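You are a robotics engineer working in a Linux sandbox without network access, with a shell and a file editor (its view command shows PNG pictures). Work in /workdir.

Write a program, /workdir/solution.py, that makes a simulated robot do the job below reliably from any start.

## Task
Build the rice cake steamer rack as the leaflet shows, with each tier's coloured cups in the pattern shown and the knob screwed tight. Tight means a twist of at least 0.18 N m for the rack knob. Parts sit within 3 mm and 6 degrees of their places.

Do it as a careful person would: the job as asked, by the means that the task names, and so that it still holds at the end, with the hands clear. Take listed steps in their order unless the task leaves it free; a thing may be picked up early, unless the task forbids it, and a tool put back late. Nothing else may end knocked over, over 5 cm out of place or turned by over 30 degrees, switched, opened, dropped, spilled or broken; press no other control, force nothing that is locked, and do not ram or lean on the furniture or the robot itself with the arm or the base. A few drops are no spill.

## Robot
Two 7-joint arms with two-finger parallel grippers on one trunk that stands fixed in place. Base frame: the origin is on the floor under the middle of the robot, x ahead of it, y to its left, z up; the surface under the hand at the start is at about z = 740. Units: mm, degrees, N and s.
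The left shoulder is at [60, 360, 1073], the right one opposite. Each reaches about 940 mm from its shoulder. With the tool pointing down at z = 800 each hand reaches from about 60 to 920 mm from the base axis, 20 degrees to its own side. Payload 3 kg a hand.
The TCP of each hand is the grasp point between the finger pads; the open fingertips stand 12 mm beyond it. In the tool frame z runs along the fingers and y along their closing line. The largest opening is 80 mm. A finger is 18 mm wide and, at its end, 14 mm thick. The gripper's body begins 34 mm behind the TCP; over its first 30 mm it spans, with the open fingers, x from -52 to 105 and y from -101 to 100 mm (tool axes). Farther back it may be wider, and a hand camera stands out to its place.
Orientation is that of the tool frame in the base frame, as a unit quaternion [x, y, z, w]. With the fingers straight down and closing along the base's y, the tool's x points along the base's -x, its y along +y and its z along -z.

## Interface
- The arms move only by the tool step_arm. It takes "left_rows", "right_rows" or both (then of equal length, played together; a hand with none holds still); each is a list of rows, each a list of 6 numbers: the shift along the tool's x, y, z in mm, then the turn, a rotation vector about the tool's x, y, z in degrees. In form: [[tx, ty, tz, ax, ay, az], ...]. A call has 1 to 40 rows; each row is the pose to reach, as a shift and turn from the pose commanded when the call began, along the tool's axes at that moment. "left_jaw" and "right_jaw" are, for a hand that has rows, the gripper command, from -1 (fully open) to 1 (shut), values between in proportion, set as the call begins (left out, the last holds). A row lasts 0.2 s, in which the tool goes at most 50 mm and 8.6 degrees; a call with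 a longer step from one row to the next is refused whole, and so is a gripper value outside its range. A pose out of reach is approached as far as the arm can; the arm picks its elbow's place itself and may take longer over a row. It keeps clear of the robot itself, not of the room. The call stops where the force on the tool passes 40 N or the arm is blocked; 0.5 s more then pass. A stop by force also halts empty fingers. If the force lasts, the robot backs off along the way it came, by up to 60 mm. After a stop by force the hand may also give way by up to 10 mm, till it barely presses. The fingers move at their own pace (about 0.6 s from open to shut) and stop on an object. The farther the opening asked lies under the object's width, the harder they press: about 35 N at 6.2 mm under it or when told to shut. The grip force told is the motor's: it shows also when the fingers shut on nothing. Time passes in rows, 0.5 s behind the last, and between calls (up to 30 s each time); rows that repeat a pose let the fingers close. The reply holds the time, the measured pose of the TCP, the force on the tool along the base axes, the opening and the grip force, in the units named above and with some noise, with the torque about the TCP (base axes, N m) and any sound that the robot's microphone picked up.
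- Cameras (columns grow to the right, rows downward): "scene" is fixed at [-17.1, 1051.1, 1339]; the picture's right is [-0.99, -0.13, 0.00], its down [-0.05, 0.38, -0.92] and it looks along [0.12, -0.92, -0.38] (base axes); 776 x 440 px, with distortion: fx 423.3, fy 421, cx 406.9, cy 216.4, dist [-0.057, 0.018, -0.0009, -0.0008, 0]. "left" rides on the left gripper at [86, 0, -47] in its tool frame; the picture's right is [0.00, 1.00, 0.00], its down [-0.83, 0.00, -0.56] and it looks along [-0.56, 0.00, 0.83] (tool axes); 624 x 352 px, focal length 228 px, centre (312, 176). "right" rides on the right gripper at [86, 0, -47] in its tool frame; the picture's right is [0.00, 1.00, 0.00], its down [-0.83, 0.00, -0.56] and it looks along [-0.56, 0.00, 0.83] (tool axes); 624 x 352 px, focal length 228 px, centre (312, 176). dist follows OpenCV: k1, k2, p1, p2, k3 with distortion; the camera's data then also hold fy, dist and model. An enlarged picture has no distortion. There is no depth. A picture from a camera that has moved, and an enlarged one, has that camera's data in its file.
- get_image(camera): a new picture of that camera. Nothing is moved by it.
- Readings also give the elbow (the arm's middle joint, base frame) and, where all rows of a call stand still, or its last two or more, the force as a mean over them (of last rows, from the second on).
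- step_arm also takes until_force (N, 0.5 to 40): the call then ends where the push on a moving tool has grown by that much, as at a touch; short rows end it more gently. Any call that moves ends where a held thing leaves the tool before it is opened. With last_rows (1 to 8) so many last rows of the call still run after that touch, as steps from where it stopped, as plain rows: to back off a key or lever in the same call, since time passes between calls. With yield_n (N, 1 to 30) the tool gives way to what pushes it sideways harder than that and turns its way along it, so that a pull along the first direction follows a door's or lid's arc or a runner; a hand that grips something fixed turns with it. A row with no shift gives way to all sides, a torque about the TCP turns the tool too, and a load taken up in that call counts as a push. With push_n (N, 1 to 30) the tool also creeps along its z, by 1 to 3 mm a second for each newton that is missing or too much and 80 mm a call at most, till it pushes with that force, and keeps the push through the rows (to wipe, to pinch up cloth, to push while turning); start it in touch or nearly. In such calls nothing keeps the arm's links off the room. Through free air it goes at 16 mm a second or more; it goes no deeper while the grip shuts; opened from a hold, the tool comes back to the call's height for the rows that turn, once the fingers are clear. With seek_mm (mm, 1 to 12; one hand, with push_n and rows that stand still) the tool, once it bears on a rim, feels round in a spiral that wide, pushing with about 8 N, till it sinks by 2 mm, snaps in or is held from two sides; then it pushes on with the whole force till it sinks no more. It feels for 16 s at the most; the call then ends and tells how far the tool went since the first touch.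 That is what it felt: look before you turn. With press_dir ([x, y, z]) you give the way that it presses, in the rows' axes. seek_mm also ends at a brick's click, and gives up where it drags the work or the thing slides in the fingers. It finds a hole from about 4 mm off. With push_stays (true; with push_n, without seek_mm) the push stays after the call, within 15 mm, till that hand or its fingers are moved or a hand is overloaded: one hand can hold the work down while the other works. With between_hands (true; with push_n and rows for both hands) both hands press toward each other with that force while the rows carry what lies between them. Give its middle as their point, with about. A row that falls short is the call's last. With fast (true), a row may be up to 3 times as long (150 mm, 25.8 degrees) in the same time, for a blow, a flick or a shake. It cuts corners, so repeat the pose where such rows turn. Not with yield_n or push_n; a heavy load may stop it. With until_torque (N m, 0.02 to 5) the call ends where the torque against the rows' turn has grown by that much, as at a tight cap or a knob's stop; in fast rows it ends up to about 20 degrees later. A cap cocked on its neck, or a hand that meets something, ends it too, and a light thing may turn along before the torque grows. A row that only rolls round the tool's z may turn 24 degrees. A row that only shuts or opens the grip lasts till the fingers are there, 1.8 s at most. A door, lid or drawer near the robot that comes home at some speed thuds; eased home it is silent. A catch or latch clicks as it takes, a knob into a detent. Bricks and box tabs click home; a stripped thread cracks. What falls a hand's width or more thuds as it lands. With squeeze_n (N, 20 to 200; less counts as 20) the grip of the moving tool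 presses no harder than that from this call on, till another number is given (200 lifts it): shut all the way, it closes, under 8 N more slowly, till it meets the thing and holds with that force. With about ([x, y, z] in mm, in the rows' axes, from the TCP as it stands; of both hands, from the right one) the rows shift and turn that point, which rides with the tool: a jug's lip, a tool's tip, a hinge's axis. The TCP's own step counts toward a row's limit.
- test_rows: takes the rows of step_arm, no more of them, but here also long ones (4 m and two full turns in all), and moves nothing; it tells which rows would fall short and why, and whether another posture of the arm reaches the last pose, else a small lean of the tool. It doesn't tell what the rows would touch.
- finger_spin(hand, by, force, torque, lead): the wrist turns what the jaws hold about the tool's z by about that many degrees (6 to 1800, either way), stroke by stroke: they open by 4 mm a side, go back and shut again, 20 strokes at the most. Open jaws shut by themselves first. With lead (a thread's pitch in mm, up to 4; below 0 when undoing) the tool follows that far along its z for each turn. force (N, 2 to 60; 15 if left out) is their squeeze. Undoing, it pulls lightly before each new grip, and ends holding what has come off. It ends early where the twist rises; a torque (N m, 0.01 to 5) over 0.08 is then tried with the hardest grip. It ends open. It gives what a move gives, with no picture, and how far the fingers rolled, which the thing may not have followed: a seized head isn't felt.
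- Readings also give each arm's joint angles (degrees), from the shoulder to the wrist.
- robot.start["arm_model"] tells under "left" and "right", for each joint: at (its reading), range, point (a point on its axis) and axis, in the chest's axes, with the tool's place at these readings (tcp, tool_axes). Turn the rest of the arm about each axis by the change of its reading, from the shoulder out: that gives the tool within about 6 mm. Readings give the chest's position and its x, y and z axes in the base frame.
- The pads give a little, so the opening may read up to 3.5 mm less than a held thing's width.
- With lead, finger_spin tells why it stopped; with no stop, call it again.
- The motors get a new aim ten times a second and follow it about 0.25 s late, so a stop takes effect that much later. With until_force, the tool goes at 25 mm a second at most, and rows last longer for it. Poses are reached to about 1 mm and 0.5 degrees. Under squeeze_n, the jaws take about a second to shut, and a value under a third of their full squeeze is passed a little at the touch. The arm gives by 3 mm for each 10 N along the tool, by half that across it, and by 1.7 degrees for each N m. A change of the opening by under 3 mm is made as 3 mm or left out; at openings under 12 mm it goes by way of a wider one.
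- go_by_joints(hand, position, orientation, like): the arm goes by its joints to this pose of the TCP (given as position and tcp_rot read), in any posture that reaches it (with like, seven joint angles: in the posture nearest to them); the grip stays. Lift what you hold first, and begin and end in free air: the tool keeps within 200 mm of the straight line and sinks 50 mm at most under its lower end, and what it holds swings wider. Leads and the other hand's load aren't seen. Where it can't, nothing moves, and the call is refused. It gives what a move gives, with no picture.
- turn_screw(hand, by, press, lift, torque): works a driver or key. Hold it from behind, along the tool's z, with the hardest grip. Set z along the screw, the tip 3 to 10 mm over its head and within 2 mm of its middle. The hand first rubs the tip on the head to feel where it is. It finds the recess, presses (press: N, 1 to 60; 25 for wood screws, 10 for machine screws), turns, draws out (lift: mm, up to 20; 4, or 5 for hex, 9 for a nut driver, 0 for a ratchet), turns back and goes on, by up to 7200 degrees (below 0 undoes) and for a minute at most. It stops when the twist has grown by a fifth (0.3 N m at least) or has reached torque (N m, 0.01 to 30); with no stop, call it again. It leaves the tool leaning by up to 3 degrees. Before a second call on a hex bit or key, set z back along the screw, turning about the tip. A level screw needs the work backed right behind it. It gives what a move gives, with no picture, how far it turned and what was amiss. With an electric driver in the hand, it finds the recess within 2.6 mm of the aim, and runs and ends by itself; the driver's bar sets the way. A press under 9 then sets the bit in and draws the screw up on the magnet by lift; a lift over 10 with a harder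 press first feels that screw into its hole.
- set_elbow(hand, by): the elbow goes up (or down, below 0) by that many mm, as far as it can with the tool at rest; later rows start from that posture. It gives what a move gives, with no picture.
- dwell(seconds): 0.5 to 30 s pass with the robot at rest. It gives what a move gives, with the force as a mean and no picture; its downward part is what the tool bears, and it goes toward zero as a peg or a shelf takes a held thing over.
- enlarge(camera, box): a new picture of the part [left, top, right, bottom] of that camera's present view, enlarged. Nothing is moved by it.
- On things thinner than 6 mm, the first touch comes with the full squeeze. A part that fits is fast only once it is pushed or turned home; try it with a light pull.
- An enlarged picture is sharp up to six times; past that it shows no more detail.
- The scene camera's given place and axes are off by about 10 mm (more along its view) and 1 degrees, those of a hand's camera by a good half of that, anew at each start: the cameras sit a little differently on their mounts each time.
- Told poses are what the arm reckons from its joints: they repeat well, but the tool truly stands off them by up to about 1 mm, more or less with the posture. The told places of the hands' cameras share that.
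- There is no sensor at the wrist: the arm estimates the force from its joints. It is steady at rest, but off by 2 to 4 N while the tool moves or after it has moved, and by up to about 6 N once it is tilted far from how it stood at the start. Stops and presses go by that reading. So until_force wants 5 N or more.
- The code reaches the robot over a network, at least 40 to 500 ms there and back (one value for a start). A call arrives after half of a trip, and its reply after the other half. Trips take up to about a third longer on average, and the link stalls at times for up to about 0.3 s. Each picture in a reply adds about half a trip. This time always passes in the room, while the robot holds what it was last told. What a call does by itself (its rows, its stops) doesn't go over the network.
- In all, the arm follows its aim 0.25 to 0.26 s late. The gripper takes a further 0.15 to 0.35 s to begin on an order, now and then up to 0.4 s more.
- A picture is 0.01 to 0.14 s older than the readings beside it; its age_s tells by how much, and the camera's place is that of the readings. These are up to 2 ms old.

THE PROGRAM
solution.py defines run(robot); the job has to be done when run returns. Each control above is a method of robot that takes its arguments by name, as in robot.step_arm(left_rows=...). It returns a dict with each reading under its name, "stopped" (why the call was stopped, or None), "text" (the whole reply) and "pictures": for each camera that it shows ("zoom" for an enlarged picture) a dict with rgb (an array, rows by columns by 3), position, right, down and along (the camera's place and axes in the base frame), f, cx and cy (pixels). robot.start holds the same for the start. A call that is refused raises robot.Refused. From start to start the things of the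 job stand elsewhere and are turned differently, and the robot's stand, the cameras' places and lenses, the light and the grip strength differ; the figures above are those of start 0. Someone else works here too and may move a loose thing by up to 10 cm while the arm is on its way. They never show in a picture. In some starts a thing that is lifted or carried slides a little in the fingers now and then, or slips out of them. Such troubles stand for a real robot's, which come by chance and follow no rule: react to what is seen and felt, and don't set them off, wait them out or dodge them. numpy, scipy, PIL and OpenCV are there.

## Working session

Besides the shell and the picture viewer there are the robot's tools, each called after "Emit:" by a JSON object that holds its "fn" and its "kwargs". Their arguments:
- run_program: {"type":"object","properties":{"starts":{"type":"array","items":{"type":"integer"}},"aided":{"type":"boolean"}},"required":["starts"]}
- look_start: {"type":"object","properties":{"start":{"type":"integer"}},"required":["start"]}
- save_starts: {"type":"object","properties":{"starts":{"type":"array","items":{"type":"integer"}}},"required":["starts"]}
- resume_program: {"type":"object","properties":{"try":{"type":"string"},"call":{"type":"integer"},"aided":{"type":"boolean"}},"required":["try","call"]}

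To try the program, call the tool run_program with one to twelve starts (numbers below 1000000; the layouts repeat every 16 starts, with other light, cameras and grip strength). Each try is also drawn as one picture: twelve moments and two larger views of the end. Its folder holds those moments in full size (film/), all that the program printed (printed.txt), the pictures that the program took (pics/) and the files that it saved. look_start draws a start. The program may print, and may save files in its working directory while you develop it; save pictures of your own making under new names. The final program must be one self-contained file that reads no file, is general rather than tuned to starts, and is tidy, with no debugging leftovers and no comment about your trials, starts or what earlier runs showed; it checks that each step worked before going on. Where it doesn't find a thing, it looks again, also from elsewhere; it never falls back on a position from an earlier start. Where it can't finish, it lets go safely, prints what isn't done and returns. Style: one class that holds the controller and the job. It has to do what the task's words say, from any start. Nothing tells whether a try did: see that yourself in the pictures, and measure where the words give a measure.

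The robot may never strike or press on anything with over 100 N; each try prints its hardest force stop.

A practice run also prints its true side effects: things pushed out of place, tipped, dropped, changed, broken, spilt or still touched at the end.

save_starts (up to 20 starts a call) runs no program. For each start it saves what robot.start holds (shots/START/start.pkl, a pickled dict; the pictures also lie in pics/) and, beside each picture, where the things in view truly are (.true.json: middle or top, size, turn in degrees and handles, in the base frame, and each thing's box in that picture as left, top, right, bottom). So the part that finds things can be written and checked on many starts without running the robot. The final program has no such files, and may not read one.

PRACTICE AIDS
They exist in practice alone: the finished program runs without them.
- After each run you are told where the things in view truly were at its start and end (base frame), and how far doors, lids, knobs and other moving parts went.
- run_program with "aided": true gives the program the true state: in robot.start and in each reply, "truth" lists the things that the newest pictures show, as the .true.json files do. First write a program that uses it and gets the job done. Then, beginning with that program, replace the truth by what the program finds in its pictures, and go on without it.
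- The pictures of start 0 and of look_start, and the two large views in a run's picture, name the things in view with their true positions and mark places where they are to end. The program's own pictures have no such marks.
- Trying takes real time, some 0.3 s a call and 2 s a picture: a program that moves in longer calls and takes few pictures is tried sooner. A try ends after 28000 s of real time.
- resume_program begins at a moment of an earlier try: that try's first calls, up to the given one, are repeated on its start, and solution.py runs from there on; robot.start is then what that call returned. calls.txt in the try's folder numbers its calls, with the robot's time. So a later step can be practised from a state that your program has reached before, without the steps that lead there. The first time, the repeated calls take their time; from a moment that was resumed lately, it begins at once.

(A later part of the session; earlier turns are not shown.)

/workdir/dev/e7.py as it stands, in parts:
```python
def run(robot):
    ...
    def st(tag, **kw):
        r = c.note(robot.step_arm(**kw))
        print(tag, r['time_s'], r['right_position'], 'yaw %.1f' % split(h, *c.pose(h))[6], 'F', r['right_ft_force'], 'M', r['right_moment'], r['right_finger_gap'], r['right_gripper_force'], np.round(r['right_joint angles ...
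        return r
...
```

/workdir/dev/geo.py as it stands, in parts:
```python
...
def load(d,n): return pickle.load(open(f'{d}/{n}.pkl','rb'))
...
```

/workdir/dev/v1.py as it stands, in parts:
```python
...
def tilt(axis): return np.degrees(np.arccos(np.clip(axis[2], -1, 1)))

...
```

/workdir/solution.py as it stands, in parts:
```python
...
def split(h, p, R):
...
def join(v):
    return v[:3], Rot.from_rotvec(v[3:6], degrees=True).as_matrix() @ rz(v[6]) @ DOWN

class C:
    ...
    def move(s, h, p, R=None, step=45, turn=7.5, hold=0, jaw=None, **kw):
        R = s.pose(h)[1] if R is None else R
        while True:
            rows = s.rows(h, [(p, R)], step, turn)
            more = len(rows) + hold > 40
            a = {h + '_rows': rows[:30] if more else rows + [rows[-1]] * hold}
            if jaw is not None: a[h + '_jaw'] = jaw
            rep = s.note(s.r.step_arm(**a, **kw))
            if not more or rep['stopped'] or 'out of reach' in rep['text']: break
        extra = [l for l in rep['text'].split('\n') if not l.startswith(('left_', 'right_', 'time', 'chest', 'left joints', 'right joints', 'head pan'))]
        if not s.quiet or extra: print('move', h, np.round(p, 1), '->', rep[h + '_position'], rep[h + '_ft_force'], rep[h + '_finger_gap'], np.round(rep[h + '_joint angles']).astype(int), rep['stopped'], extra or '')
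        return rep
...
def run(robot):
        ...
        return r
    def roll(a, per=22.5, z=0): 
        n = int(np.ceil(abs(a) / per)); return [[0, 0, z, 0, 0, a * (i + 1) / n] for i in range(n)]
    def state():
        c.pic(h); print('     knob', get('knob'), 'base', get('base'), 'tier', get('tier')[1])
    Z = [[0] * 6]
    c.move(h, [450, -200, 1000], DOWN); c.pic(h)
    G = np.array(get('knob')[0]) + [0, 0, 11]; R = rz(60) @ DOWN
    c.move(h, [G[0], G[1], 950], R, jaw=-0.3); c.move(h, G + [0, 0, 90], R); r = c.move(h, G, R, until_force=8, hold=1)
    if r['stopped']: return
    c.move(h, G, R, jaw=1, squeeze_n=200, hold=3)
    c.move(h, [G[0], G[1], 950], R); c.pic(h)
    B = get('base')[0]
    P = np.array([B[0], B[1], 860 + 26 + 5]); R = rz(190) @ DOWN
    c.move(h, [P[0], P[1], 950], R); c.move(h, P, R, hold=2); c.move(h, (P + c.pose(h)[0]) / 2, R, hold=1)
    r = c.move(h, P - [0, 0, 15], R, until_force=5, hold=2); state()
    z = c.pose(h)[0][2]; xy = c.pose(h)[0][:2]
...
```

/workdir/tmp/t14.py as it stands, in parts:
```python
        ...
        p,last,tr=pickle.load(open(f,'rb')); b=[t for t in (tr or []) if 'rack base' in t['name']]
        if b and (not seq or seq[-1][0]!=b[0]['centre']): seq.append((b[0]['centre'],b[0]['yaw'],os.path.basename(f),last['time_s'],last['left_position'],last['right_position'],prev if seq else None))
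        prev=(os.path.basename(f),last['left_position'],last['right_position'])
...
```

```bash
mkdir -p /workdir/src && cd /workdir && cat > src/a_geometry.py <<'E'
"""Builds the rice cake steamer rack: lower cups, spacer, tier, upper cups, knob.

Lengths are in mm and angles in degrees. A pose is a place p and a rotation matrix R;
a part's p is its middle and its z is its axis. A hold is a part's pose in the tool frame.
"""
from types import SimpleNamespace as Record

import cv2
import numpy as np
from scipy import ndimage
from scipy.optimize import least_squares
from scipy.spatial import cKDTree
from scipy.spatial.transform import Rotation

UP = np.array([0.0, 0.0, 1.0])
LEVEL = np.eye(3)
DOWN = np.diag([-1.0, 1.0, -1.0])

# The room.
TABLE = 740.0
BOARD = 8.0                                 # a thing may stand on a board this thick
WORK_AREA = (200, 960, -620, 700)           # x from, x to, y from, y to
LEAFLET_WIDTH, LEAFLET_HEIGHT = 420.0, 265.0

# The rack. Heights are above the top of the base plate.
BASE_HEIGHT, TIER_RISE, ROD_TOP = 15.0, 56.0, 105.0
RING_CIRCLE = 64.0
TIER_MIDDLE = 16.0                          # above the top of the tier's own plate
THREAD = 7.0                                # the knob sinks this far while it is screwed on
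LOWER_PATTERN = ('pink', 'green') * 3       # by ring, counterclockwise from the one on the right
UPPER_PATTERN = ('yellow', 'yellow', 'purple') * 2
HUES = {'pink': (15, 0.56), 'purple': (61, 0.68), 'green': (229, 0.75), 'yellow': (285, 0.9)}
HOLES = np.array([[r * np.cos(a), r * np.sin(a), 0.0]
                  for r, aside in ((26, 0), (38, 0), (74.1, 0), (85.5, 4.7), (85.5, -4.7))
                  for a in np.radians(np.arange(30, 360, 60) + aside)])

# Shapes are stacks of cones ((height, radius), (height, radius)) from the foot up.
# grip is the TCP's height above the middle; width, open and release are gaps between the fingers.
KINDS = {
    'cup': Record(length=28.0, cones=(((0, 16.8), (26.4, 23.1)), ((26.4, 25.0), (28, 25.0))),
                  grip=12, width=46, open=64, release=54, squeeze=20),
    'spacer': Record(length=52.0, cones=(((0, 11.0), (52, 11.0)),),
                     grip=18, width=21, open=44, release=36, squeeze=200),
    'tier': Record(length=38.0, cones=(((0, 95.0), (11, 95.0)), ((11, 11.5), (38, 11.5))),
                   grip=11, width=23, open=46, release=36, squeeze=200),
    'knob': Record(length=30.0, cones=(((0, 11.0), (16, 11.0)), ((16, 17.2), (29, 17.2))),
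                   grip=11, width=34, open=56, release=48, squeeze=200),
    'base': Record(length=120.0, cones=(((0, 95.0), (23, 95.0)), ((23, 4.0), (120, 4.0))))}

# The robot.
SIDES = {'left': 1, 'right': -1}
SHOULDERS = {hand: np.array([60.0, 360.0 * side, 1073.0]) for hand, side in SIDES.items()}
WRIST, WRIST_OFFSET = 207.0, 88.0
CAMERA, CAMERA_ELEVATION = np.array([86.0, 0.0, -47.0]), 55.9
FINGER_BOXES = np.array([[(-9, 0, -6), (9, 15, 12)], [(-11.5, 7, -35), (11.5, 28, -5)]])
BODY_BOXES = np.array([[(-36, 0, -110), (36, 109, -29)], [(-57, 0, -93), (-23, 23, -40)],
                       [(67, 0, -89), (113, 19, -39)], [(23, 0, -105), (85, 19, -61)],
                       [(-55, 0, -265), (55, 55, -100)]])

# The way of working.
SURVEY_EYES = ((380, 410), (630, 390), (600, 120), (390, 120))      # y is mirrored for the right hand
CALIBRATION_LOOKS = ((0, 68, 320), (70, 66, 260), (0, 42, 270), (-70, 66, 260))    # bearing, elevation, distance
INSPECTION_LOOKS = ((35, 72, 260), (-35, 60, 250))
PITCHES = (0, -8, 8, -16, 16, -25, 25, -35, 35, -45, 45, -55, 55, 70)
SPINS = np.arange(0.0, 360.0, 10.0)
SPACER_SLIDE = 32.0                         # the rod's top meets the palm if the spacer is taken any lower
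STROKE = 240.0
SETBACKS = 14


# ---------------------------------------------------------------- geometry

def unit(v):
    return v / np.maximum(np.linalg.norm(v, axis=-1, keepdims=True), 1e-9)


def apart(a, b):
    """Distance in plan."""
    return np.linalg.norm(a[..., :2] - b[..., :2], axis=-1)


def turned(vector):
    return Rotation.from_rotvec(vector, degrees=True).as_matrix()


def rotation_vector(R):
    return Rotation.from_matrix(R).as_rotvec(degrees=True)


def angle_between(Ra, Rb):
    return np.degrees(np.arccos(np.clip(((Ra * Rb).sum((-1, -2)) - 1) / 2, -1, 1)))


def rz(angle):
    return turned(np.multiply.outer(angle, UP))


def ry(angle):
    return turned([0, angle, 0])


def heading(v):
    return np.degrees(np.arctan2(v[..., 1], v[..., 0]))


def yaw_of(R):
    return np.degrees(np.arctan2(R[..., 1, 0] - R[..., 0, 1], R[..., 0, 0] + R[..., 1, 1]))


def tilt_of(R):
    return np.degrees(np.arccos(np.clip(R[..., 2, 2], -1, 1)))


def wrap(angle, period=360):
    return (angle + period / 2) % period - period / 2


def circle(radius, count):
    angles = np.arange(count) * 2 * np.pi / count
    return radius * np.c_[np.cos(angles), np.sin(angles), np.zeros(count)]


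def changed(record, **fields):
    return Record(**{**vars(record), **fields})


def surface_of(shape):
    """Points on the sides and tops of a shape, about its middle."""
    rounds = []
    for low, high in shape.cones:
        rounds += list(np.linspace(low, high, int((high[0] - low[0]) / 12) + 2))
        rounds += [(high[0], r) for r in np.arange(high[1] - 12, 0, -12)]
    return np.vstack([circle(r, int(r * (1.2 if r < 30 else 0.6)) + 2) + (z - shape.length / 2) * UP for z, r in rounds])


SURFACES = {kind: surface_of(shape) for kind, shape in KINDS.items()}


def points_of(part):
    return part.p + SURFACES[part.kind] @ part.R.T


# ---------------------------------------------------------------- the arm

def middle_yaw(hand, azimuth):
    """Yaw of the tool at the middle of the wrist's range."""
    return azimuth - 45 * SIDES[hand]


def posture(hand, p, R):
    """Wrist radius and azimuth about the shoulder, TCP height, lean (x, y), and twist from the middle yaw."""
    wrist = p - WRIST * R[..., 2] - SHOULDERS[hand]
    yaw, azimuth = yaw_of(R @ DOWN), heading(wrist)
    lean = rotation_vector(rz(-yaw) @ R @ DOWN)
    return np.stack([np.hypot(wrist[..., 0], wrist[..., 1]), azimuth, p[..., 2], lean[..., 0], lean[..., 1],
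                     wrap(yaw - middle_yaw(hand, azimuth))], axis=-1)


def poses_of(hand, postures):
    radius, azimuth, height, lean_x, lean_y, twist = postures.T
    R = rz(twist + middle_yaw(hand, azimuth)) @ turned(np.c_[lean_x, lean_y, 0 * twist]) @ DOWN
    p = SHOULDERS[hand] + radius[:, None] * rz(azimuth)[..., 0] + WRIST * R[..., 2]
    return np.c_[p[:, :2], height], R


def reach(hand, p, R):
    """Distance from the shoulder to the end of the forearm."""
    z = R[..., 2]
    wrist = p - WRIST * z - SHOULDERS[hand]
    back = -wrist * [1, 1, 0]
    return np.linalg.norm(wrist + WRIST_OFFSET * unit(back - z * (back * z).sum(-1, keepdims=True)), axis=-1)


def swing(hand, a, b):
    """Poses between two postures."""
    return poses_of(hand, np.linspace(a, b, 400))


def line(hand, start, end):
    """Poses between two poses, with the TCP on a straight line."""
    return np.linspace(start[0], end[0], 400), swing(hand, posture(hand, *start), posture(hand, *end))[1]


def paced(p, R, step):
    """Evenly spaced poses along a path, a row apart, with the last one twice so that the arm gets there."""
    effort = np.cumsum(np.maximum(np.linalg.norm(np.diff(p, axis=0), axis=1) / step, angle_between(R[1:], R[:-1]) / 7.2))
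    marks = np.linspace(0, effort[-1], int(effort[-1]) + 2)[1:-1]
    return [(p[k], R[k]) for k in [*np.searchsorted(effort, marks), -1, -1]]


def hand_boxes(gap, held=None):
    """Boxes round the half of the hand at positive y, and round what it holds."""
    boxes = [*(FINGER_BOXES + [0, gap / 2, 0]), *BODY_BOXES]
    if held is not None:
        points = points_of(held)
        boxes.append([points.min(0) * [1, 0, 1], points.max(0)])
    return np.array(boxes)


def depth_below(R, boxes):
    """How far the boxes reach below the TCP."""
    middle, half, up = boxes.mean(1), np.ptp(boxes, axis=1) / 2, R[..., 2, :]
    return (np.abs(up) @ (half + middle * [0, 1, 0]).T - up @ (middle * [1, 0, 1]).T).max(-1)


def clearance(p, R, boxes, points):
    """For each pose, the distance from the boxes to the nearest point, up to 20 mm."""
    local = (points - p[:, None]) @ R
    local[..., 1] = np.abs(local[..., 1])
    near = ((local > boxes.min((0, 1)) - 20) & (local < boxes.max((0, 1)) + 20)).all(2)
    local = local[near][:, None]
    outside = np.maximum(np.maximum(boxes[:, 0] - local, local - boxes[:, 1]), 0)
    least = np.full(len(p), 20.0)
    np.minimum.at(least, np.nonzero(near)[0], np.linalg.norm(outside, axis=2).min(1))
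    return least


def holds_of(kind):
    """Ways to hold a part across its axis, with the fingers pitched against that axis."""
    holds = []
    for pitch in PITCHES[:7] if kind == 'tier' else PITCHES:
        R = (ry(pitch) @ DOWN).T
        by_the_tips = kind == 'spacer' and abs(pitch) > 40
        holds.append(Record(p=-12 * R[:, 2] + [0, 0, 7] if by_the_tips else -KINDS[kind].grip * R[:, 2], R=R))
    return holds


def look_pose(target, yaw, elevation, distance):
    """Pose of the tool whose camera looks at the target."""
    R = rz(yaw) @ ry(elevation - CAMERA_ELEVATION) @ DOWN
    return target - distance * (rz(yaw) @ ry(elevation))[:, 0] - R @ CAMERA, R


E
cat > src/b_vision.py <<'E'
# ---------------------------------------------------------------- pictures

def camera_pose(picture):
    u, _, v = np.linalg.svd(np.array([picture['right'], picture['down'], picture['along']], float).T)
    return np.array(picture['position'], float), u @ v


def aim(view, mount):
    """Sets a view's true eye and axes from the told ones and the error of the camera's mount."""
    eye, axes = view.told
    view.eye, view.axes = eye + axes @ mount[:3], axes @ turned(mount[3:])


def project(view, points):
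    q = (points - view.eye) @ view.axes
    return q[..., :2] / np.maximum(q[..., 2:], 1.0) * view.f + view.centre


def rays_of(view, pixels):
    return unit(np.c_[(pixels - view.centre) / view.f, np.ones(len(pixels))] @ view.axes.T)


def sample(image, pixels):
    pixels = np.asarray(pixels, np.float32)
    sheet = pixels if pixels.ndim == 3 else pixels.reshape(-1, 1, 2)
    values = cv2.remap(image, sheet, None, cv2.INTER_LINEAR, borderMode=cv2.BORDER_REPLICATE)
    return values.reshape(pixels.shape[:-1] + image.shape[2:])


def in_frame(view, pixels, border):
    return ((pixels > border) & (pixels < np.array(view.grey.shape[::-1]) - 1 - border)).all(-1)


def in_sight(view, points):
    """Which points are in the frame and not behind the fingers of the camera's own hand."""
    p, R = view.tool
    eye, local = (view.eye - p) @ R, (points - p) @ R
    t = (10 - eye[0]) / (local[..., 0] - eye[0] - 1e-6)
    hit = eye + t[..., None] * (local - eye)
    y, z = np.abs(hit[..., 1]) - view.gap / 2, hit[..., 2]
    beside = (y < np.clip(-0.9 * z - 18, -1, 25) - 0.08 * view.gap) | (y > np.maximum(19, 14 - 1.2 * z)) | (z > 22)
    return in_frame(view, project(view, points), 3) & (beside | (t < 0) | (t > 0.97))


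def plan_grid(region, step, z):
    xs, ys = np.arange(region[0], region[1], step), np.arange(region[2], region[3], step)
    return np.stack(np.broadcast_arrays(xs[:, None], ys[None], z), -1)


def around(p, radius):
    return p[0] - radius, p[0] + radius, p[1] - radius, p[1] + radius


def plan_picture(views, grid):
    """The pictures laid onto a level grid and averaged, and where any of them sees it."""
    total, count = np.zeros(grid.shape, np.float32), np.zeros(grid.shape[:2], np.float32)
    for view in views:
        weight = in_sight(view, grid) * 1e5 / ((grid - view.eye) ** 2).sum(2)
        total += weight[..., None] * (np.log(sample(view.rgb, project(view, grid)) + 8) - np.percentile(view.grey, 70))
        count += weight
    return total / np.maximum(count, 1e-6)[..., None], count > 0


def patch_mean(image, mask):
    return cv2.filter2D(image, -1, mask / mask.sum())


def peaks_of(score, least, most):
    peaks = map(tuple, np.argwhere((score == ndimage.maximum_filter(score, 7)) & (score > least)))
    return sorted(peaks, key=lambda at: -score[at])[:most]


def vertex(a, b, c):
    """Offset of the top of the parabola through three neighbouring values."""
    return np.clip(0.5 * (a - c) / np.minimum(a + c - 2 * b, -1e-6), -1, 1)


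# ---------------------------------------------------------------- plates, known by their steam holes

def dark_dots(view, p, R, half):
    """Dark dots in the plane of a pose, in that plane's coordinates."""
    step, blur = 0.8, 1.75
    ticks = np.arange(-half, half, step, dtype=np.float32)
    pixels = project(view, p + ticks[None, :, None] * R[:, 0] + ticks[:, None, None] * R[:, 1])
    flat = cv2.GaussianBlur(sample(view.grey, pixels), (0, 0), blur) * blur ** 2
    xx, yy = cv2.Sobel(flat, -1, 2, 0, ksize=1), cv2.Sobel(flat, -1, 0, 2, ksize=1)
    depth = xx + yy
    weakest = depth / 2 - np.hypot((xx - yy) / 2, cv2.Sobel(flat, -1, 1, 1, scale=0.25))
    peak = (weakest == cv2.dilate(weakest, np.ones((5, 5)))) & (weakest > np.maximum(0.045, 0.2 * depth))
    j, i = np.array(np.nonzero((peak & in_frame(view, pixels, 4))[1:-1, 1:-1])) + 1
    return np.c_[ticks[i] + step * vertex(depth[j, i - 1], depth[j, i], depth[j, i + 1]),
                 ticks[j] + step * vertex(depth[j - 1, i], depth[j, i], depth[j + 1, i])]


def hole_errors(view, p, R, holes, pixels):
    points = p + holes @ R.T
    return (project(view, points) - pixels) * ((points - view.eye) @ view.axes[:, 2:]) / view.f


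def fit_plate(view, p, R, dots, slack):
    """Fits the pattern of holes to the dots' pixels; slack is the doubt in height and in tilt."""
    def pose(x):
        return p + R @ x[:3], R @ turned(x[3:])

    def errors(x):
        prior = x / [50, 50, slack[0], slack[1], slack[1], 20]
        return np.r_[hole_errors(view, *pose(x), HOLES[matched], nearest[matched]).ravel() / 0.25, prior]

    x, tree = np.zeros(6), cKDTree(dots)
    for tolerance in (3.0, 2.0, 1.2, 0.9):
        q, Q = pose(x)
        nearest = dots[tree.query(project(view, q + HOLES @ Q.T))[1]]
        matched = np.linalg.norm(hole_errors(view, q, Q, HOLES, nearest), axis=1) < tolerance
        if matched.sum() < 5:
            return Record(count=0)
        x = least_squares(errors, x, method='lm').x
    q, Q = pose(x)
    return Record(p=q, R=Q, view=view, holes=HOLES[matched], pixels=nearest[matched], count=matched.sum())


def find_plates(view, p, R, radius, slack, least=9):
    """Plates that show at least so many holes within a radius of the pose, best first."""
    dots = dark_dots(view, p, R, radius + 92)
    if len(dots) < least:
        return []
    edges, yaws = np.arange(-radius - 2, radius + 3, 2.0), np.arange(-30, 30, 2.0)
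    votes = np.array([np.histogram2d(*(dots[:, None] - HOLES @ rz(yaw)[:2].T).reshape(-1, 2).T, (edges, edges))[0]
                      for yaw in yaws])
    votes = votes[:, 1:] + votes[:, :-1]
    votes = votes[:, :, 1:] + votes[:, :, :-1]
    plates = []
    while len(plates) < 5 and votes.max() >= 5:
        k, i, j = np.unravel_index(votes.argmax(), votes.shape)
        votes[:, max(i - 4, 0):i + 5, max(j - 4, 0):j + 5] = 0
        plates.append(fit_plate(view, p + R[:, :2] @ edges[[i + 1, j + 1]], R @ rz(yaws[k]),
                                project(view, p + dots @ R[:, :2].T), slack))
    return sorted((plate for plate in plates if plate.count >= least), key=lambda plate: -plate.count)


def shows_bore(plate):
    """How much darker than its rim the middle is at the height of a tier's hub; the base has its rod there."""
    rim, bore = (sample(plate.view.grey, project(plate.view, plate.p + (circle(r, 12) + 35 * UP) @ plate.R.T))
                 for r in (8, 1.5))
    return np.percentile(rim, 20) - np.percentile(bore, 70)


def survey_plates(views):
    """Every plate in the pictures as last seen, latest first, each with the mean of shows_bore."""
    groups = []
    for view in views:
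        for plate in find_plates(view, np.r_[view.eye[:2], TABLE + 13], LEVEL, 380, (8, 4), 12):
            same = [group for group in groups if apart(group[-1].p, plate.p) < 30]
            groups = [group for group in groups if not same or group is not same[0]] + [sum(same[:1], []) + [plate]]
    return [changed(group[-1], bore=np.mean([shows_bore(plate) for plate in group])) for group in groups[::-1]]


def calibrate(sightings):
    """From sightings of the level base: the error of the camera's mount, the base, and how far they disagree."""
    p = np.r_[np.mean([plate.p[:2] for plate in sightings], axis=0), TABLE + BASE_HEIGHT]
    yaw = yaw_of(sightings[0].R)

    def errors(x, doubt):
        parts = [x[:6] / [10, 10, 10, 0.5, 0.5, 0.5], x[8:9] / doubt, x[10:] / 0.4]
        for plate, stray in zip(sightings, x[10:].reshape(-1, 3)):
            aim(plate.view, x[:6])
            R = rz(yaw_of(plate.R) + wrap(yaw + x[9] - yaw_of(plate.R), 60))
            parts.append(hole_errors(plate.view, p + x[6:9] + stray, R, plate.holes, plate.pixels).ravel() / 0.3)
        return np.concatenate(parts)

    start = np.zeros(10 + 3 * len(sightings))
    p[2] += BOARD * (least_squares(errors, start, method='lm', args=(8.0,)).x[8] > 0.65 * BOARD)
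    x = least_squares(errors, start, method='lm', args=(0.4,)).x
    return x[:6], Record(p=p + [x[6], x[7], 0], yaw=yaw + x[9]), np.abs(x[10:]).max()


# ---------------------------------------------------------------- round parts, known by their outlines

def hue_strength(rgb, colour):
    red, blue = rgb[..., 0] - rgb[..., 1], rgb[..., 2] - rgb[..., 1]
    hue, saturation = HUES[colour]
    c, s = np.cos(np.radians(hue)), np.sin(np.radians(hue))
    return (red * c + blue * s - 1.7 * np.abs(blue * c - red * s)) / saturation


def likeness(view, colour):
    """Map from 0 to 1 of how well each pixel has a cup's colour or, with no colour, the knob's black."""
    if colour not in view.maps:
        rgb = cv2.GaussianBlur(view.rgb, (0, 0), 0.8)
        level = rgb.mean(2) + 8
        if colour:
            value = hue_strength(rgb, colour) / level * 2.2 - 0.3
        else:
            darkness = np.percentile(view.grey, 70) - np.log(level)
            value = (darkness - 0.4) / 0.6 - 3 * np.maximum(np.ptp(rgb, axis=2) / level - 0.25, 0)
        view.maps[colour] = np.clip(value, 0, 1).astype(np.float32)
    return view.maps[colour]


def outline(part, eye):
    """Points on the edges of a round part that show from the eye, their tangents, and points on their inner side."""
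    shape, axis, tube = KINDS[part.kind], part.R[:, 2], part.kind == 'spacer'
    foot = part.p - axis * shape.length / 2
    height = (eye - foot) @ axis
    side = eye - foot - height * axis + 1e-6
    away = np.linalg.norm(side)
    angles = np.radians(np.arange(-175, 180, 17.5 if tube else 10.0))
    rows = []
    for (z0, r0), (z1, r1) in shape.cones:
        slope = (r1 - r0) / (z1 - z0)
        limit = np.arccos(np.clip((r0 + slope * (height - z0)) / away, -1, 1))
        facing = np.abs(angles) < limit
        for z, r, end_shows in ((z0, r0, height < z0), (z1, r1, height > z1)):
            arcs = [(r, angles[facing != end_shows], (z0 + z1) / 2)]
            if tube and end_shows:
                arcs += [(r, angles[facing], z), (4.7, angles, z)]
            rows += [(radius * c, radius * s, z, -s, c, 0, inner)
                     for radius, arc, inner in arcs for c, s in zip(np.cos(arc), np.sin(arc))]
        if 0.2 < limit < np.pi - 0.2:
            rows += [((r0 + slope * (z - z0)) * c, (r0 + slope * (z - z0)) * s, z, slope * c, slope * s, 1, z)
                     for c, s in ((np.cos(limit), np.sin(limit)), (np.cos(limit), -np.sin(limit)))
                     for z in np.arange(z0 + 2, z1 - 1, 3.0)]
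    rows = np.array(rows)
    for z, r in (end for cone in shape.cones for end in cone):
        t = (z - rows[:, 2]) / (height - rows[:, 2] + 1e-6)
        through = np.linalg.norm(rows[:, :2] + t[:, None] * ([away, 0] - rows[:, :2]), axis=1)
        rows = rows[~np.where(t > 1e-3, (t < 1) & (through < r - 0.05), (through < r - 0.3) & (not tube))]
    frame = np.array([side / away, np.cross(axis, side / away), axis])
    return foot + rows[:, :3] @ frame, unit(rows[:, 3:6]) @ frame, foot + rows[:, 6:] * axis


def edge_search(view, part, span):
    """Looks across each outline point for the part's edge.

    Gives the points, how their images move with them, and the offset (mm), strength and noise of each edge.
    """
    if not in_frame(view, project(view, part.p), -40):
        return None
    points, tangents, inner = outline(part, view.eye)
    seen = in_sight(view, points)
    if seen.sum() < 12:
        return None
    points, pixels = points[seen], project(view, points[seen])
    along = unit(project(view, points + 0.1 * tangents[seen]) - pixels)
    normal = along[:, ::-1] * [1, -1]
    normal *= np.sign(((pixels - project(view, inner[seen])) * normal).sum(1, keepdims=True))
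    scale = view.f / max((part.p - view.eye) @ view.axes[:, 2], 30)
    n = int(max(2, span * scale))
    ticks = np.arange(-n - 4, n + 5)

    def profile(image):
        across = pixels[:, None] + ticks[None, :, None] * normal[:, None]
        return sum(sample(image, across + k * along[:, None]) for k in (-1.2, 0, 1.2)) / 3

    rgb = profile(view.rgb)
    level = rgb.mean((1, 2))[:, None] + 15
    if part.kind == 'spacer':
        change = rgb[:, 4:-2] - rgb[:, 2:-4]
        response = np.linalg.norm(change - 0.5 * change.mean(2, keepdims=True), axis=2) / level
        strength = np.minimum(response / 0.1, 1)
        merit = strength + 0.3 * response
    else:
        trait = hue_strength(rgb, part.colour) if part.colour else -rgb.mean(2)
        response = np.maximum(trait[:, 2:-4] - trait[:, 4:-2], 0) / level
        like = profile(likeness(view, part.colour))
        drop = np.maximum(like[:, :-6] + like[:, 1:-5] - like[:, 5:-1] - like[:, 6:], 0)
        strength, merit = np.minimum(drop, 1), drop * response
    peak = (response[:, 1:-1] >= response[:, :-2]) & (response[:, 1:-1] >= response[:, 2:])
    best = (merit[:, 1:-1] * peak * np.exp(-0.5 * (ticks[4:-4] / n) ** 2)).argmax(1)
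    k = np.arange(len(points))
    offset = ticks[4:-4][best] + vertex(*(response[k, best + j] for j in range(3)))
    gradient = np.c_[normal, -(normal * (pixels - view.centre)).sum(1) / view.f] @ view.axes.T
    gradient *= view.f / scale / ((points - view.eye) @ view.axes[:, 2:])
    noise = np.full(len(k), max(0.35, 0.6 / scale))
    return points, gradient, offset / scale, strength[k, best + 1] * peak[k, best], noise


def fit_outline(views, guess, spans, slack):
    """Fits a round part to the pictures; slack is the doubt in place, height and tilt."""
    part = changed(guess, quality=0.0)
    prior = 1 / np.array([slack[0], slack[0], slack[1]] + [np.radians(slack[2])] * 3) ** 2
    for span in spans:
        found = [edges for edges in (edge_search(view, part, span) for view in views) if edges]
        if not found:
            return changed(guess, quality=0.0)
        points, gradient, offset, strength, noise = map(np.concatenate, zip(*found))
        J = np.c_[gradient, np.cross(points - part.p, gradient)]
        so_far, x = np.r_[part.p - guess.p, np.cross(guess.R[:, 2], part.R[:, 2])], np.zeros(6)
        for spread in (0.6, 0.4, 0.25, 0.2):
            weight = strength / (1 + ((offset - J @ x) / np.maximum(noise, spread * span)) ** 2) ** 2 / (2 * noise) ** 2
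            x = np.linalg.solve(J.T @ (J * weight[:, None]) + np.diag(prior), J.T @ (weight * offset) - prior * so_far)
        axis = part.R[:, 2]
        part.p, part.R = part.p + x[:3], turned(np.degrees(x[3:] - axis * (x[3:] @ axis))) @ part.R
        part.quality = float(np.mean(strength * (np.abs(offset - J @ x) < 2 * noise)))
    return part


def refit(views, part, slack):
    """A part measured anew near its last pose; its quality is 0.5 or more where the pictures show it there."""
    if part.kind != 'tier':
        spans = (5, 4, 3, 2, 1.5, 1.5)
        fit = fit_outline(views, part, spans, slack)
        return changed(fit, quality=fit.quality - 0.12 * (part.kind == 'spacer'))
    plates = find_plates(views[-1], part.p - TIER_MIDDLE * part.R[:, 2], part.R, 3 * slack[0], slack[1:], 7)
    if not plates:
        return changed(part, quality=0.0)
    return changed(part, p=plates[0].p + TIER_MIDDLE * plates[0].R[:, 2], R=plates[0].R, quality=1.0)


def distinct(parts):
    """The parts in their order, without those that repeat an earlier one."""
    return [part for k, part in enumerate(parts) if all(np.linalg.norm(part.p - other.p) > 25 for other in parts[:k])]


def find_round(views, kind, colour, grid, allowed, most):
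    """Cups of one colour, or knobs, on the allowed part of a level grid, best first."""
    seen = [in_sight(view, grid) for view in views]
    mean = sum(ok * sample(likeness(view, colour), project(view, grid)) for view, ok in zip(views, seen)) / (sum(seen) + 0.3)
    blur, surround = (2.5, 0.3) if colour else (2.0, 1.0)
    score = allowed * (ndimage.gaussian_filter(mean, blur) - surround * ndimage.gaussian_filter(mean, 8))
    leaning = [(22, azimuth) for azimuth in range(0, 360, 90)]
    fallen = [(75, azimuth) for azimuth in range(0, 360, 45)] + [(180, 0)]
    parts = []
    for at in peaks_of(score, 0.3 if colour else 0.2, most + 4):
        fits = []
        for handicap, rests in ((0, [(0, 0)]), (0.02, leaning), (0.06, fallen)):
            for lean, azimuth in rests if all(merit < 0.8 for merit, _ in fits) else ():
                guess = Record(kind=kind, colour=colour, p=grid[at], R=rz(azimuth) @ ry(lean))
                fit = fit_outline(views, guess, (10, 7, 5, 4, 3, 2, 2), (15, 6, 15))
                fits.append((fit.quality - handicap, fit))
        best = max(fits, key=lambda pair: pair[0])[1]
        if best.quality > 0.5:
            parts.append(changed(best, merit=best.quality + min(score[at], 0.6)))
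    return distinct(sorted(parts, key=lambda part: -part.merit))


def find_spacers(views, allowed):
    """What may be the spacer, best first: standing it shows its bore, lying it shows as a grey bar."""
    u, v = np.mgrid[-18:19, -18:19] * 2.0
    guesses = []
    for support in (TABLE, TABLE + BOARD):
        grid = plan_grid(WORK_AREA, 2.0, support + 52)
        picture, seen = plan_picture(views, grid)
        grey = picture.mean(2)
        rim = np.min([patch_mean(grey, np.hypot(u - x, v - y) < 2.1) for x, y, _ in circle(8, 8)], axis=0)
        score = (rim - patch_mean(grey, np.hypot(u, v) < 3)) * seen * allowed(grid)
        guesses += [(grid[at] - 26 * UP, LEVEL, score[at]) for at in peaks_of(score, 0.12, 6)]

        grid = plan_grid(WORK_AREA, 2.0, support + 14)
        picture, seen = plan_picture(views, grid)
        trait = picture - 0.85 * picture.mean(2, keepdims=True)
        scores = []
        for c, s, _ in circle(1, 24)[:12]:
            along, across = np.abs(u * c + v * s), v * c - u * s
            bar = patch_mean(trait, (along < 24) & (np.abs(across) < 9))
            sides = [bar - patch_mean(trait, (along < 24) & (np.abs(across - aside) < 3)) for aside in (-16, 16)]
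            sides.append(bar - patch_mean(trait, (np.abs(along - 32) < 3) & (np.abs(across) < 9)))
            way = unit(sides[0] + sides[1])
            scores.append(3 * np.min([(side * way).sum(2) for side in sides], axis=0) - 0.5 * np.ptp(bar, axis=2))
        score, best = np.max(scores, 0) * seen * allowed(grid), np.argmax(scores, 0)
        guesses += [(grid[at] - 3 * UP, rz(15 * best[at]) @ ry(90), score[at]) for at in peaks_of(score, 0.08, 25)]
    parts = []
    for p, R, score in guesses:
        fit = fit_outline(views, Record(kind='spacer', colour=None, p=p, R=R), (5, 4, 3, 2, 1.5), (6, 1.5, 8))
        if fit.quality > 0.5:
            parts.append(changed(fit, merit=fit.quality + 0.15 * min(score, 1)))
    return distinct(sorted(parts, key=lambda part: -part.merit))


# ---------------------------------------------------------------- the leaflet and the free table

def matched_points(views):
    """Places of printed features that two of the pictures share."""
    sift, found, points = cv2.SIFT_create(contrastThreshold=0.02), [], []
    for view in views:
        keys, marks = sift.detectAndCompute(view.rgb.mean(2).astype(np.uint8), None)
        if len(keys) > 2:
            found.append((view.eye, rays_of(view, np.array([key.pt for key in keys])), marks))
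    for k, (eye_a, rays_a, marks_a) in enumerate(found):
        for eye_b, rays_b, marks_b in found[:k]:
            if not 100 < np.linalg.norm(eye_a - eye_b) < 380:
                continue
            for best, second in cv2.BFMatcher().knnMatch(marks_a, marks_b, k=2):
                if best.distance < 0.8 * second.distance:
                    a, b = rays_a[best.queryIdx], rays_b[best.trainIdx]
                    s, t = np.linalg.lstsq(np.c_[a, -b], eye_b - eye_a, rcond=None)[0]
                    if np.linalg.norm(eye_a + s * a - eye_b - t * b) < 3 and min(s, t) > 150:
                        points.append(eye_a + s * a)
    return np.reshape(points, (-1, 3))


def find_leaflet(views):
    """The leaning leaflet: the middle of its foot, its turn, half its width and points on its face."""
    points = matched_points(views)
    points = points[points[:, 2] > TABLE + 20]
    if len(points) < 25:
        return None
    terms = np.c_[np.ones(len(points)), points[:, 1], points[:, 2] - TABLE]
    trios = np.random.default_rng(0).integers(len(points), size=(300, 3))
    planes = [np.linalg.lstsq(terms[trio], points[trio, 0], rcond=None)[0] for trio in trios]
    on = max((np.abs(terms @ plane - points[:, 0]) < 4 for plane in planes if abs(plane[1]) < 1 and 0 < plane[2] < 1),
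             key=np.sum, default=np.zeros(1))
    if on.sum() < 20:
        return None
    x, skew, slope = np.linalg.lstsq(terms[on], points[on, 0], rcond=None)[0]
    R = rz(-np.degrees(np.arctan(skew)))
    along = (points[on] - [x, 0, 0]) @ R[:, 1]
    low, high = np.percentile(along[np.abs(along - np.median(along)) < 350], [1, 99])
    p, half = [x, 0, TABLE] + R[:, 1] * (low + high) / 2, max(LEAFLET_WIDTH - (high - low) / 2, LEAFLET_WIDTH / 2 + 5)
    face = [p + R @ [slope * R[0, 0] * z, y, z]
            for y in np.linspace(-half, half, 38) for z in np.linspace(0, LEAFLET_HEIGHT, 26)]
    return Record(p=p, R=R, half=half, face=np.array(face))


def flat_spots(views):
    """Spots near the middle of the table, and for each the strongest edge that the pictures show round it."""
    grid = plan_grid((320, 740, -420, 460), 4.0, TABLE + BOARD / 2)
    picture, seen = plan_picture(views, grid)
    edges = np.linalg.norm(np.gradient(cv2.GaussianBlur(picture, (0, 0), 1.0), axis=(0, 1)), axis=(0, 3))
    rough = ndimage.maximum_filter(edges + ~seen, 19)
    return grid[10:-10:4, 10:-10:4].reshape(-1, 3) - BOARD / 2 * UP, rough[10:-10:4, 10:-10:4].ravel()


E
```

```text
(no output)
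```

```bash
cd /workdir && cat > src/c_builder.py <<'E'
# ---------------------------------------------------------------- the job

class RackBuilder:
    """Finds the parts and builds the rack, one hand at a time. A setback raises RuntimeError and leads to a new survey."""

    def __init__(self, robot):
        self.robot, self.readings = robot, robot.start
        self.hand, self.held, self.origin = 'left', None, None
        self.told_mount, self.mount_error = {}, {}
        for hand in SIDES:
            (p, R), (eye, axes) = self.pose(hand), camera_pose(robot.start['pictures'][hand])
            self.told_mount[hand] = (eye - p) @ R, R.T @ axes
        self.rack = self.leaflet = self.spots = None
        self.loose, self.doubted, self.unreached = [], [], []
        self.surveys, self.tight = 0, False

        def seat(kind, height, colour=None, ring=0):
            offset = height * UP + (RING_CIRCLE * rz(60 * ring)[:, 0] if colour else 0)
            return Record(kind=kind, colour=colour, offset=offset, ring=ring, filled=False)

        self.lower = [seat('cup', 15, colour, ring) for ring, colour in enumerate(LOWER_PATTERN)]
        self.upper = [seat('cup', TIER_RISE + 14, colour, ring) for ring, colour in enumerate(UPPER_PATTERN)]
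        self.spacer, self.tier, self.knob = seat('spacer', 27), seat('tier', TIER_RISE + TIER_MIDDLE), seat('knob', 113)
        self.steps = {'lower cups': self.lower, 'spacer': [self.spacer], 'tier': [self.tier],
                      'upper cups': self.upper, 'knob': [self.knob]}
        self.seats = sum(self.steps.values(), [])

    def run(self):
        finished = False
        for _ in range(SETBACKS):
            finished = self.attempt(self.let_go, self.survey, self.build)
            if finished:
                break
        for _ in range(3):
            if self.attempt(self.let_go, lambda: self.use(None)):
                break
        undone = [name for name, seats in self.steps.items() if not all(seat.filled for seat in seats)]
        undone += ['tightening the knob'] * (not self.tight)
        print('The rack is built.' if finished else f"Not done: {', '.join(undone) or 'the last check'}.")

    def attempt(self, *actions):
        try:
            for action in actions:
                action()
        except (RuntimeError, self.robot.Refused) as setback:
            print('Setback:', setback)
            return False
        return True

    def build(self):
        for seats in self.steps.values():
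            empty = [seat for seat in seats if not seat.filled]
            # The far rings come first: with no neighbours yet, the hand may come at them from any side.
            for seat in sorted(empty, key=lambda seat: -apart(self.part_in(seat).p, SHOULDERS['left'])):
                self.fill(seat)
            if empty:
                self.inspect()
            if self.tier.filled and not self.knob.filled:
                self.align_tier()
        if not self.tight:
            self.screw_knob()
            self.inspect()

    # ------------------------------------------------------------ moving

    def pose(self, hand=None):
        hand = hand or self.hand
        return np.array(self.readings[f'{hand}_position'], float), Rotation.from_quat(self.readings[f'{hand}_tcp_rot']).as_matrix()

    def reading(self, name):
        return self.readings[f'{self.hand}_{name}']

    def step(self, rows, gap=None, **options):
        """Plays rows with the hand at work; gives the reason if it was stopped."""
        if gap is not None:
            options[f'{self.hand}_jaw'] = float(np.clip(1 - gap / 40, -1, 1))
        self.readings = self.robot.step_arm(**{f'{self.hand}_rows': np.array(rows, float).tolist()}, **options)
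        if self.held and self.reading('finger_gap') < KINDS[self.held.kind].width / 2:
            kind, self.held = self.held.kind, None
            raise RuntimeError(f'the {kind} slipped out of the fingers')
        return self.readings['stopped']

    def follow(self, poses, **options):
        """Goes through the poses; tells whether a guarded move met something."""
        for first in range(0, len(poses), 40):
            (p, R), part = self.pose(), poses[first:first + 40]
            stopped = self.step([[*(q - p) @ R, *rotation_vector(R.T @ Q)] for q, Q in part], **options)
            if stopped and 'until_force' in options:
                return True
            if stopped:
                raise RuntimeError(f'the {self.hand} arm was {stopped}')
            if np.linalg.norm(self.pose()[0] - part[-1][0]) > 12 or angle_between(self.pose()[1], part[-1][1]) > 6:
                self.unreached.append((self.hand, *poses[-1]))
                raise RuntimeError(f'the {self.hand} arm fell short')
        return False

    def move(self, p, R, step=12):
        self.follow(paced(*line(self.hand, self.pose(), (p, R)), step))

    def settle(self, p, R, within=0.3):
        for _ in range(5):
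            if np.linalg.norm(self.pose()[0] - p) < within and angle_between(self.pose()[1], R) < 0.5:
                break
            self.move(p, R)

    def touch(self, p, R, step=5, force=6):
        """Goes gently towards a pose; tells whether it met something."""
        return self.follow(paced(*line(self.hand, self.pose(), (p, R)), step), until_force=force)

    def roll(self, angle, step, **options):
        angles = np.linspace(0, angle, int(abs(angle) / step) + 2)[1:]
        return self.step([[0, 0, 0, 0, 0, a] for a in [*angles, angle]], **options)

    def lifted(self, p, R):
        """The poses raised, where need be, till the hand and its load pass over the rack."""
        ceiling = TABLE + BOARD + BASE_HEIGHT + ROD_TOP + 14 + 23 * self.knob.filled
        height = np.maximum(p[..., 2], ceiling + depth_below(R, hand_boxes(64, self.held)))
        return p + np.multiply.outer(height - p[..., 2], UP), R

    def rise(self):
        p, R = self.lifted(*self.pose())
        if p[2] > self.pose()[0][2] + 4:
            self.move(p, R, 20)

    def travel(self, p, R, gap=None):
        """Goes to a pose, or above it, high over the rack and clear of the leaflet."""
        self.rise()
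        a, b = posture(self.hand, *self.pose()), posture(self.hand, *self.lifted(p, R))
        boxes, routes = hand_boxes(80, self.held), []
        for radius, height in ((np.inf, 0), (560, 0), (420, 0), (520, TABLE + 330)):
            corners = [a, *(np.r_[min(q[0], radius), q[1], max(q[2], height), q[3:]] for q in (a, b)), b]
            legs = [self.lifted(*swing(self.hand, u, v)) for u, v in zip(corners, corners[1:]) if (u != v).any()]
            poses = [pose for leg in legs for pose in paced(*leg, 42)]
            room = clearance(*map(np.array, zip(*poses)), boxes, self.leaflet.face) if self.leaflet and poses else [0]
            routes.append((min(room), poses))
            if min(room) >= min(room[0], room[-1]) - 1:
                routes = routes[-1:]
                break
        self.follow(max(routes, key=lambda route: route[0])[1], gap=gap)

    def use(self, hand):
        """Parks the other hand, or both."""
        for other, side in SIDES.items():
            parking = np.array([400, 560 * side, TABLE + 320])
            if other != hand and np.linalg.norm(self.pose(other)[0] - parking) > 30:
                self.hand = other
                self.travel(parking, DOWN)
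        self.hand = hand or self.hand

    def hands(self):
        return sorted(SIDES, key=lambda hand: hand != self.hand)

    def shut(self, kind):
        self.step([[0] * 6], gap=0, squeeze_n=KINDS[kind].squeeze)
        if abs(self.reading('finger_gap') - KINDS[kind].width) > 4:
            raise RuntimeError(f'the fingers did not close on the {kind}')

    def open(self, gap):
        self.held = None
        self.step([[0] * 6], gap=gap)

    # ------------------------------------------------------------ looking

    def look(self, zoom=1, at=None):
        """A picture from the hand at work, enlarged about its middle or about a place."""
        if zoom == 1:
            picture = self.robot.get_image(camera=self.hand)['pictures'][self.hand]
        else:
            whole = self.robot.start['pictures'][self.hand]
            size, middle = np.array(whole['rgb'].shape[1::-1]), np.array([whole['cx'], whole['cy']])
            if at is not None:
                (p, R), (eye, axes) = self.pose(), self.told_mount[self.hand]
                q = ((at - p) @ R - eye) @ axes
                middle = middle + whole['f'] * q[:2] / q[2]
            half = size / 2 / zoom
            middle = np.clip(middle, half, size - half)
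            picture = self.robot.enlarge(camera=self.hand, box=np.r_[middle - half, middle + half].tolist())['pictures']['zoom']
        rgb, told = np.asarray(picture['rgb'], np.float32), camera_pose(picture)
        R = told[1] @ self.told_mount[self.hand][1].T
        view = Record(hand=self.hand, told=told, tool=(told[0] - R @ self.told_mount[self.hand][0], R),
                      gap=self.reading('finger_gap'), rgb=rgb, grey=np.log(rgb.mean(2) + 8), maps={},
                      f=picture['f'], centre=np.array([picture['cx'], picture['cy']]) - 0.5)
        aim(view, self.mount_error.get(self.hand, np.zeros(6)))
        return view

    def look_from(self, p, R, zoom=1):
        """A picture from this pose, or from the nearest that the arm reaches with ease."""
        far = reach(self.hand, *self.lifted(p, R))
        outward = unit((p - SHOULDERS[self.hand]) * [1, 1, 0])
        self.travel(p + 1.2 * (np.clip(far, 240, 690) - far) * outward, R)
        return self.look(zoom)

    def look_at_rack(self, bearing, elevation, distance, zoom=1):
        top = self.top_plate()
        return self.look_from(*look_pose(top, heading(top - SHOULDERS[self.hand]) + bearing, elevation, distance), zoom)

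    def survey(self):
        """Looks over the whole table with both hands, each time from somewhat different places."""
        aside = 40 * min(self.surveys, 1) * rz(130.0 * self.surveys)[:, 0]
        self.surveys += 1
        R, views = ry(19) @ DOWN, []
        for hand in self.hands():
            self.use(hand)
            for x, y in SURVEY_EYES:
                views.append(self.look_from([x, y * SIDES[hand], TABLE + 390] + aside - R @ CAMERA, R))
        self.leaflet = self.leaflet or find_leaflet(views)
        if len(self.mount_error) < len(SIDES):
            self.calibrate_cameras(views)
            for view in views:
                aim(view, self.mount_error[view.hand])
        self.leaflet = find_leaflet(views) or self.leaflet
        if not self.leaflet and self.surveys < 3:
            raise RuntimeError('the leaflet is not in sight')
        close_views = self.check_seats() if self.surveys > 1 else []
        self.spots = flat_spots(views)
        self.find_loose(views, close_views)

    def calibrate_cameras(self, views):
        bases = [plate for plate in survey_plates(views) if plate.bore < 0.35]
        if not bases:
            raise RuntimeError('the base is not in sight')
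        self.rack = Record(p=np.r_[bases[0].p[:2], TABLE + BASE_HEIGHT], yaw=yaw_of(bases[0].R))
        for hand in [hand for hand in self.hands() if hand not in self.mount_error]:
            self.use(hand)
            sightings = []
            for look in CALIBRATION_LOOKS:
                view = self.look_at_rack(*look, zoom=1.8)
                sightings += find_plates(view, self.rack.p, rz(self.rack.yaw), 40, (10, 1), 12)[:1]
            if len(sightings) < len(CALIBRATION_LOOKS) - (self.surveys > 1):
                raise RuntimeError('the base is no longer where it was')
            error, self.rack, disagreement = calibrate(sightings)
            if disagreement > 2:
                raise RuntimeError('the pictures of the base disagree')
            self.mount_error[hand] = error
        self.rack.yaw = self.rack.base_yaw = -90 + wrap(self.rack.yaw + 90, 60)

    def open_table(self, points, margin=0):
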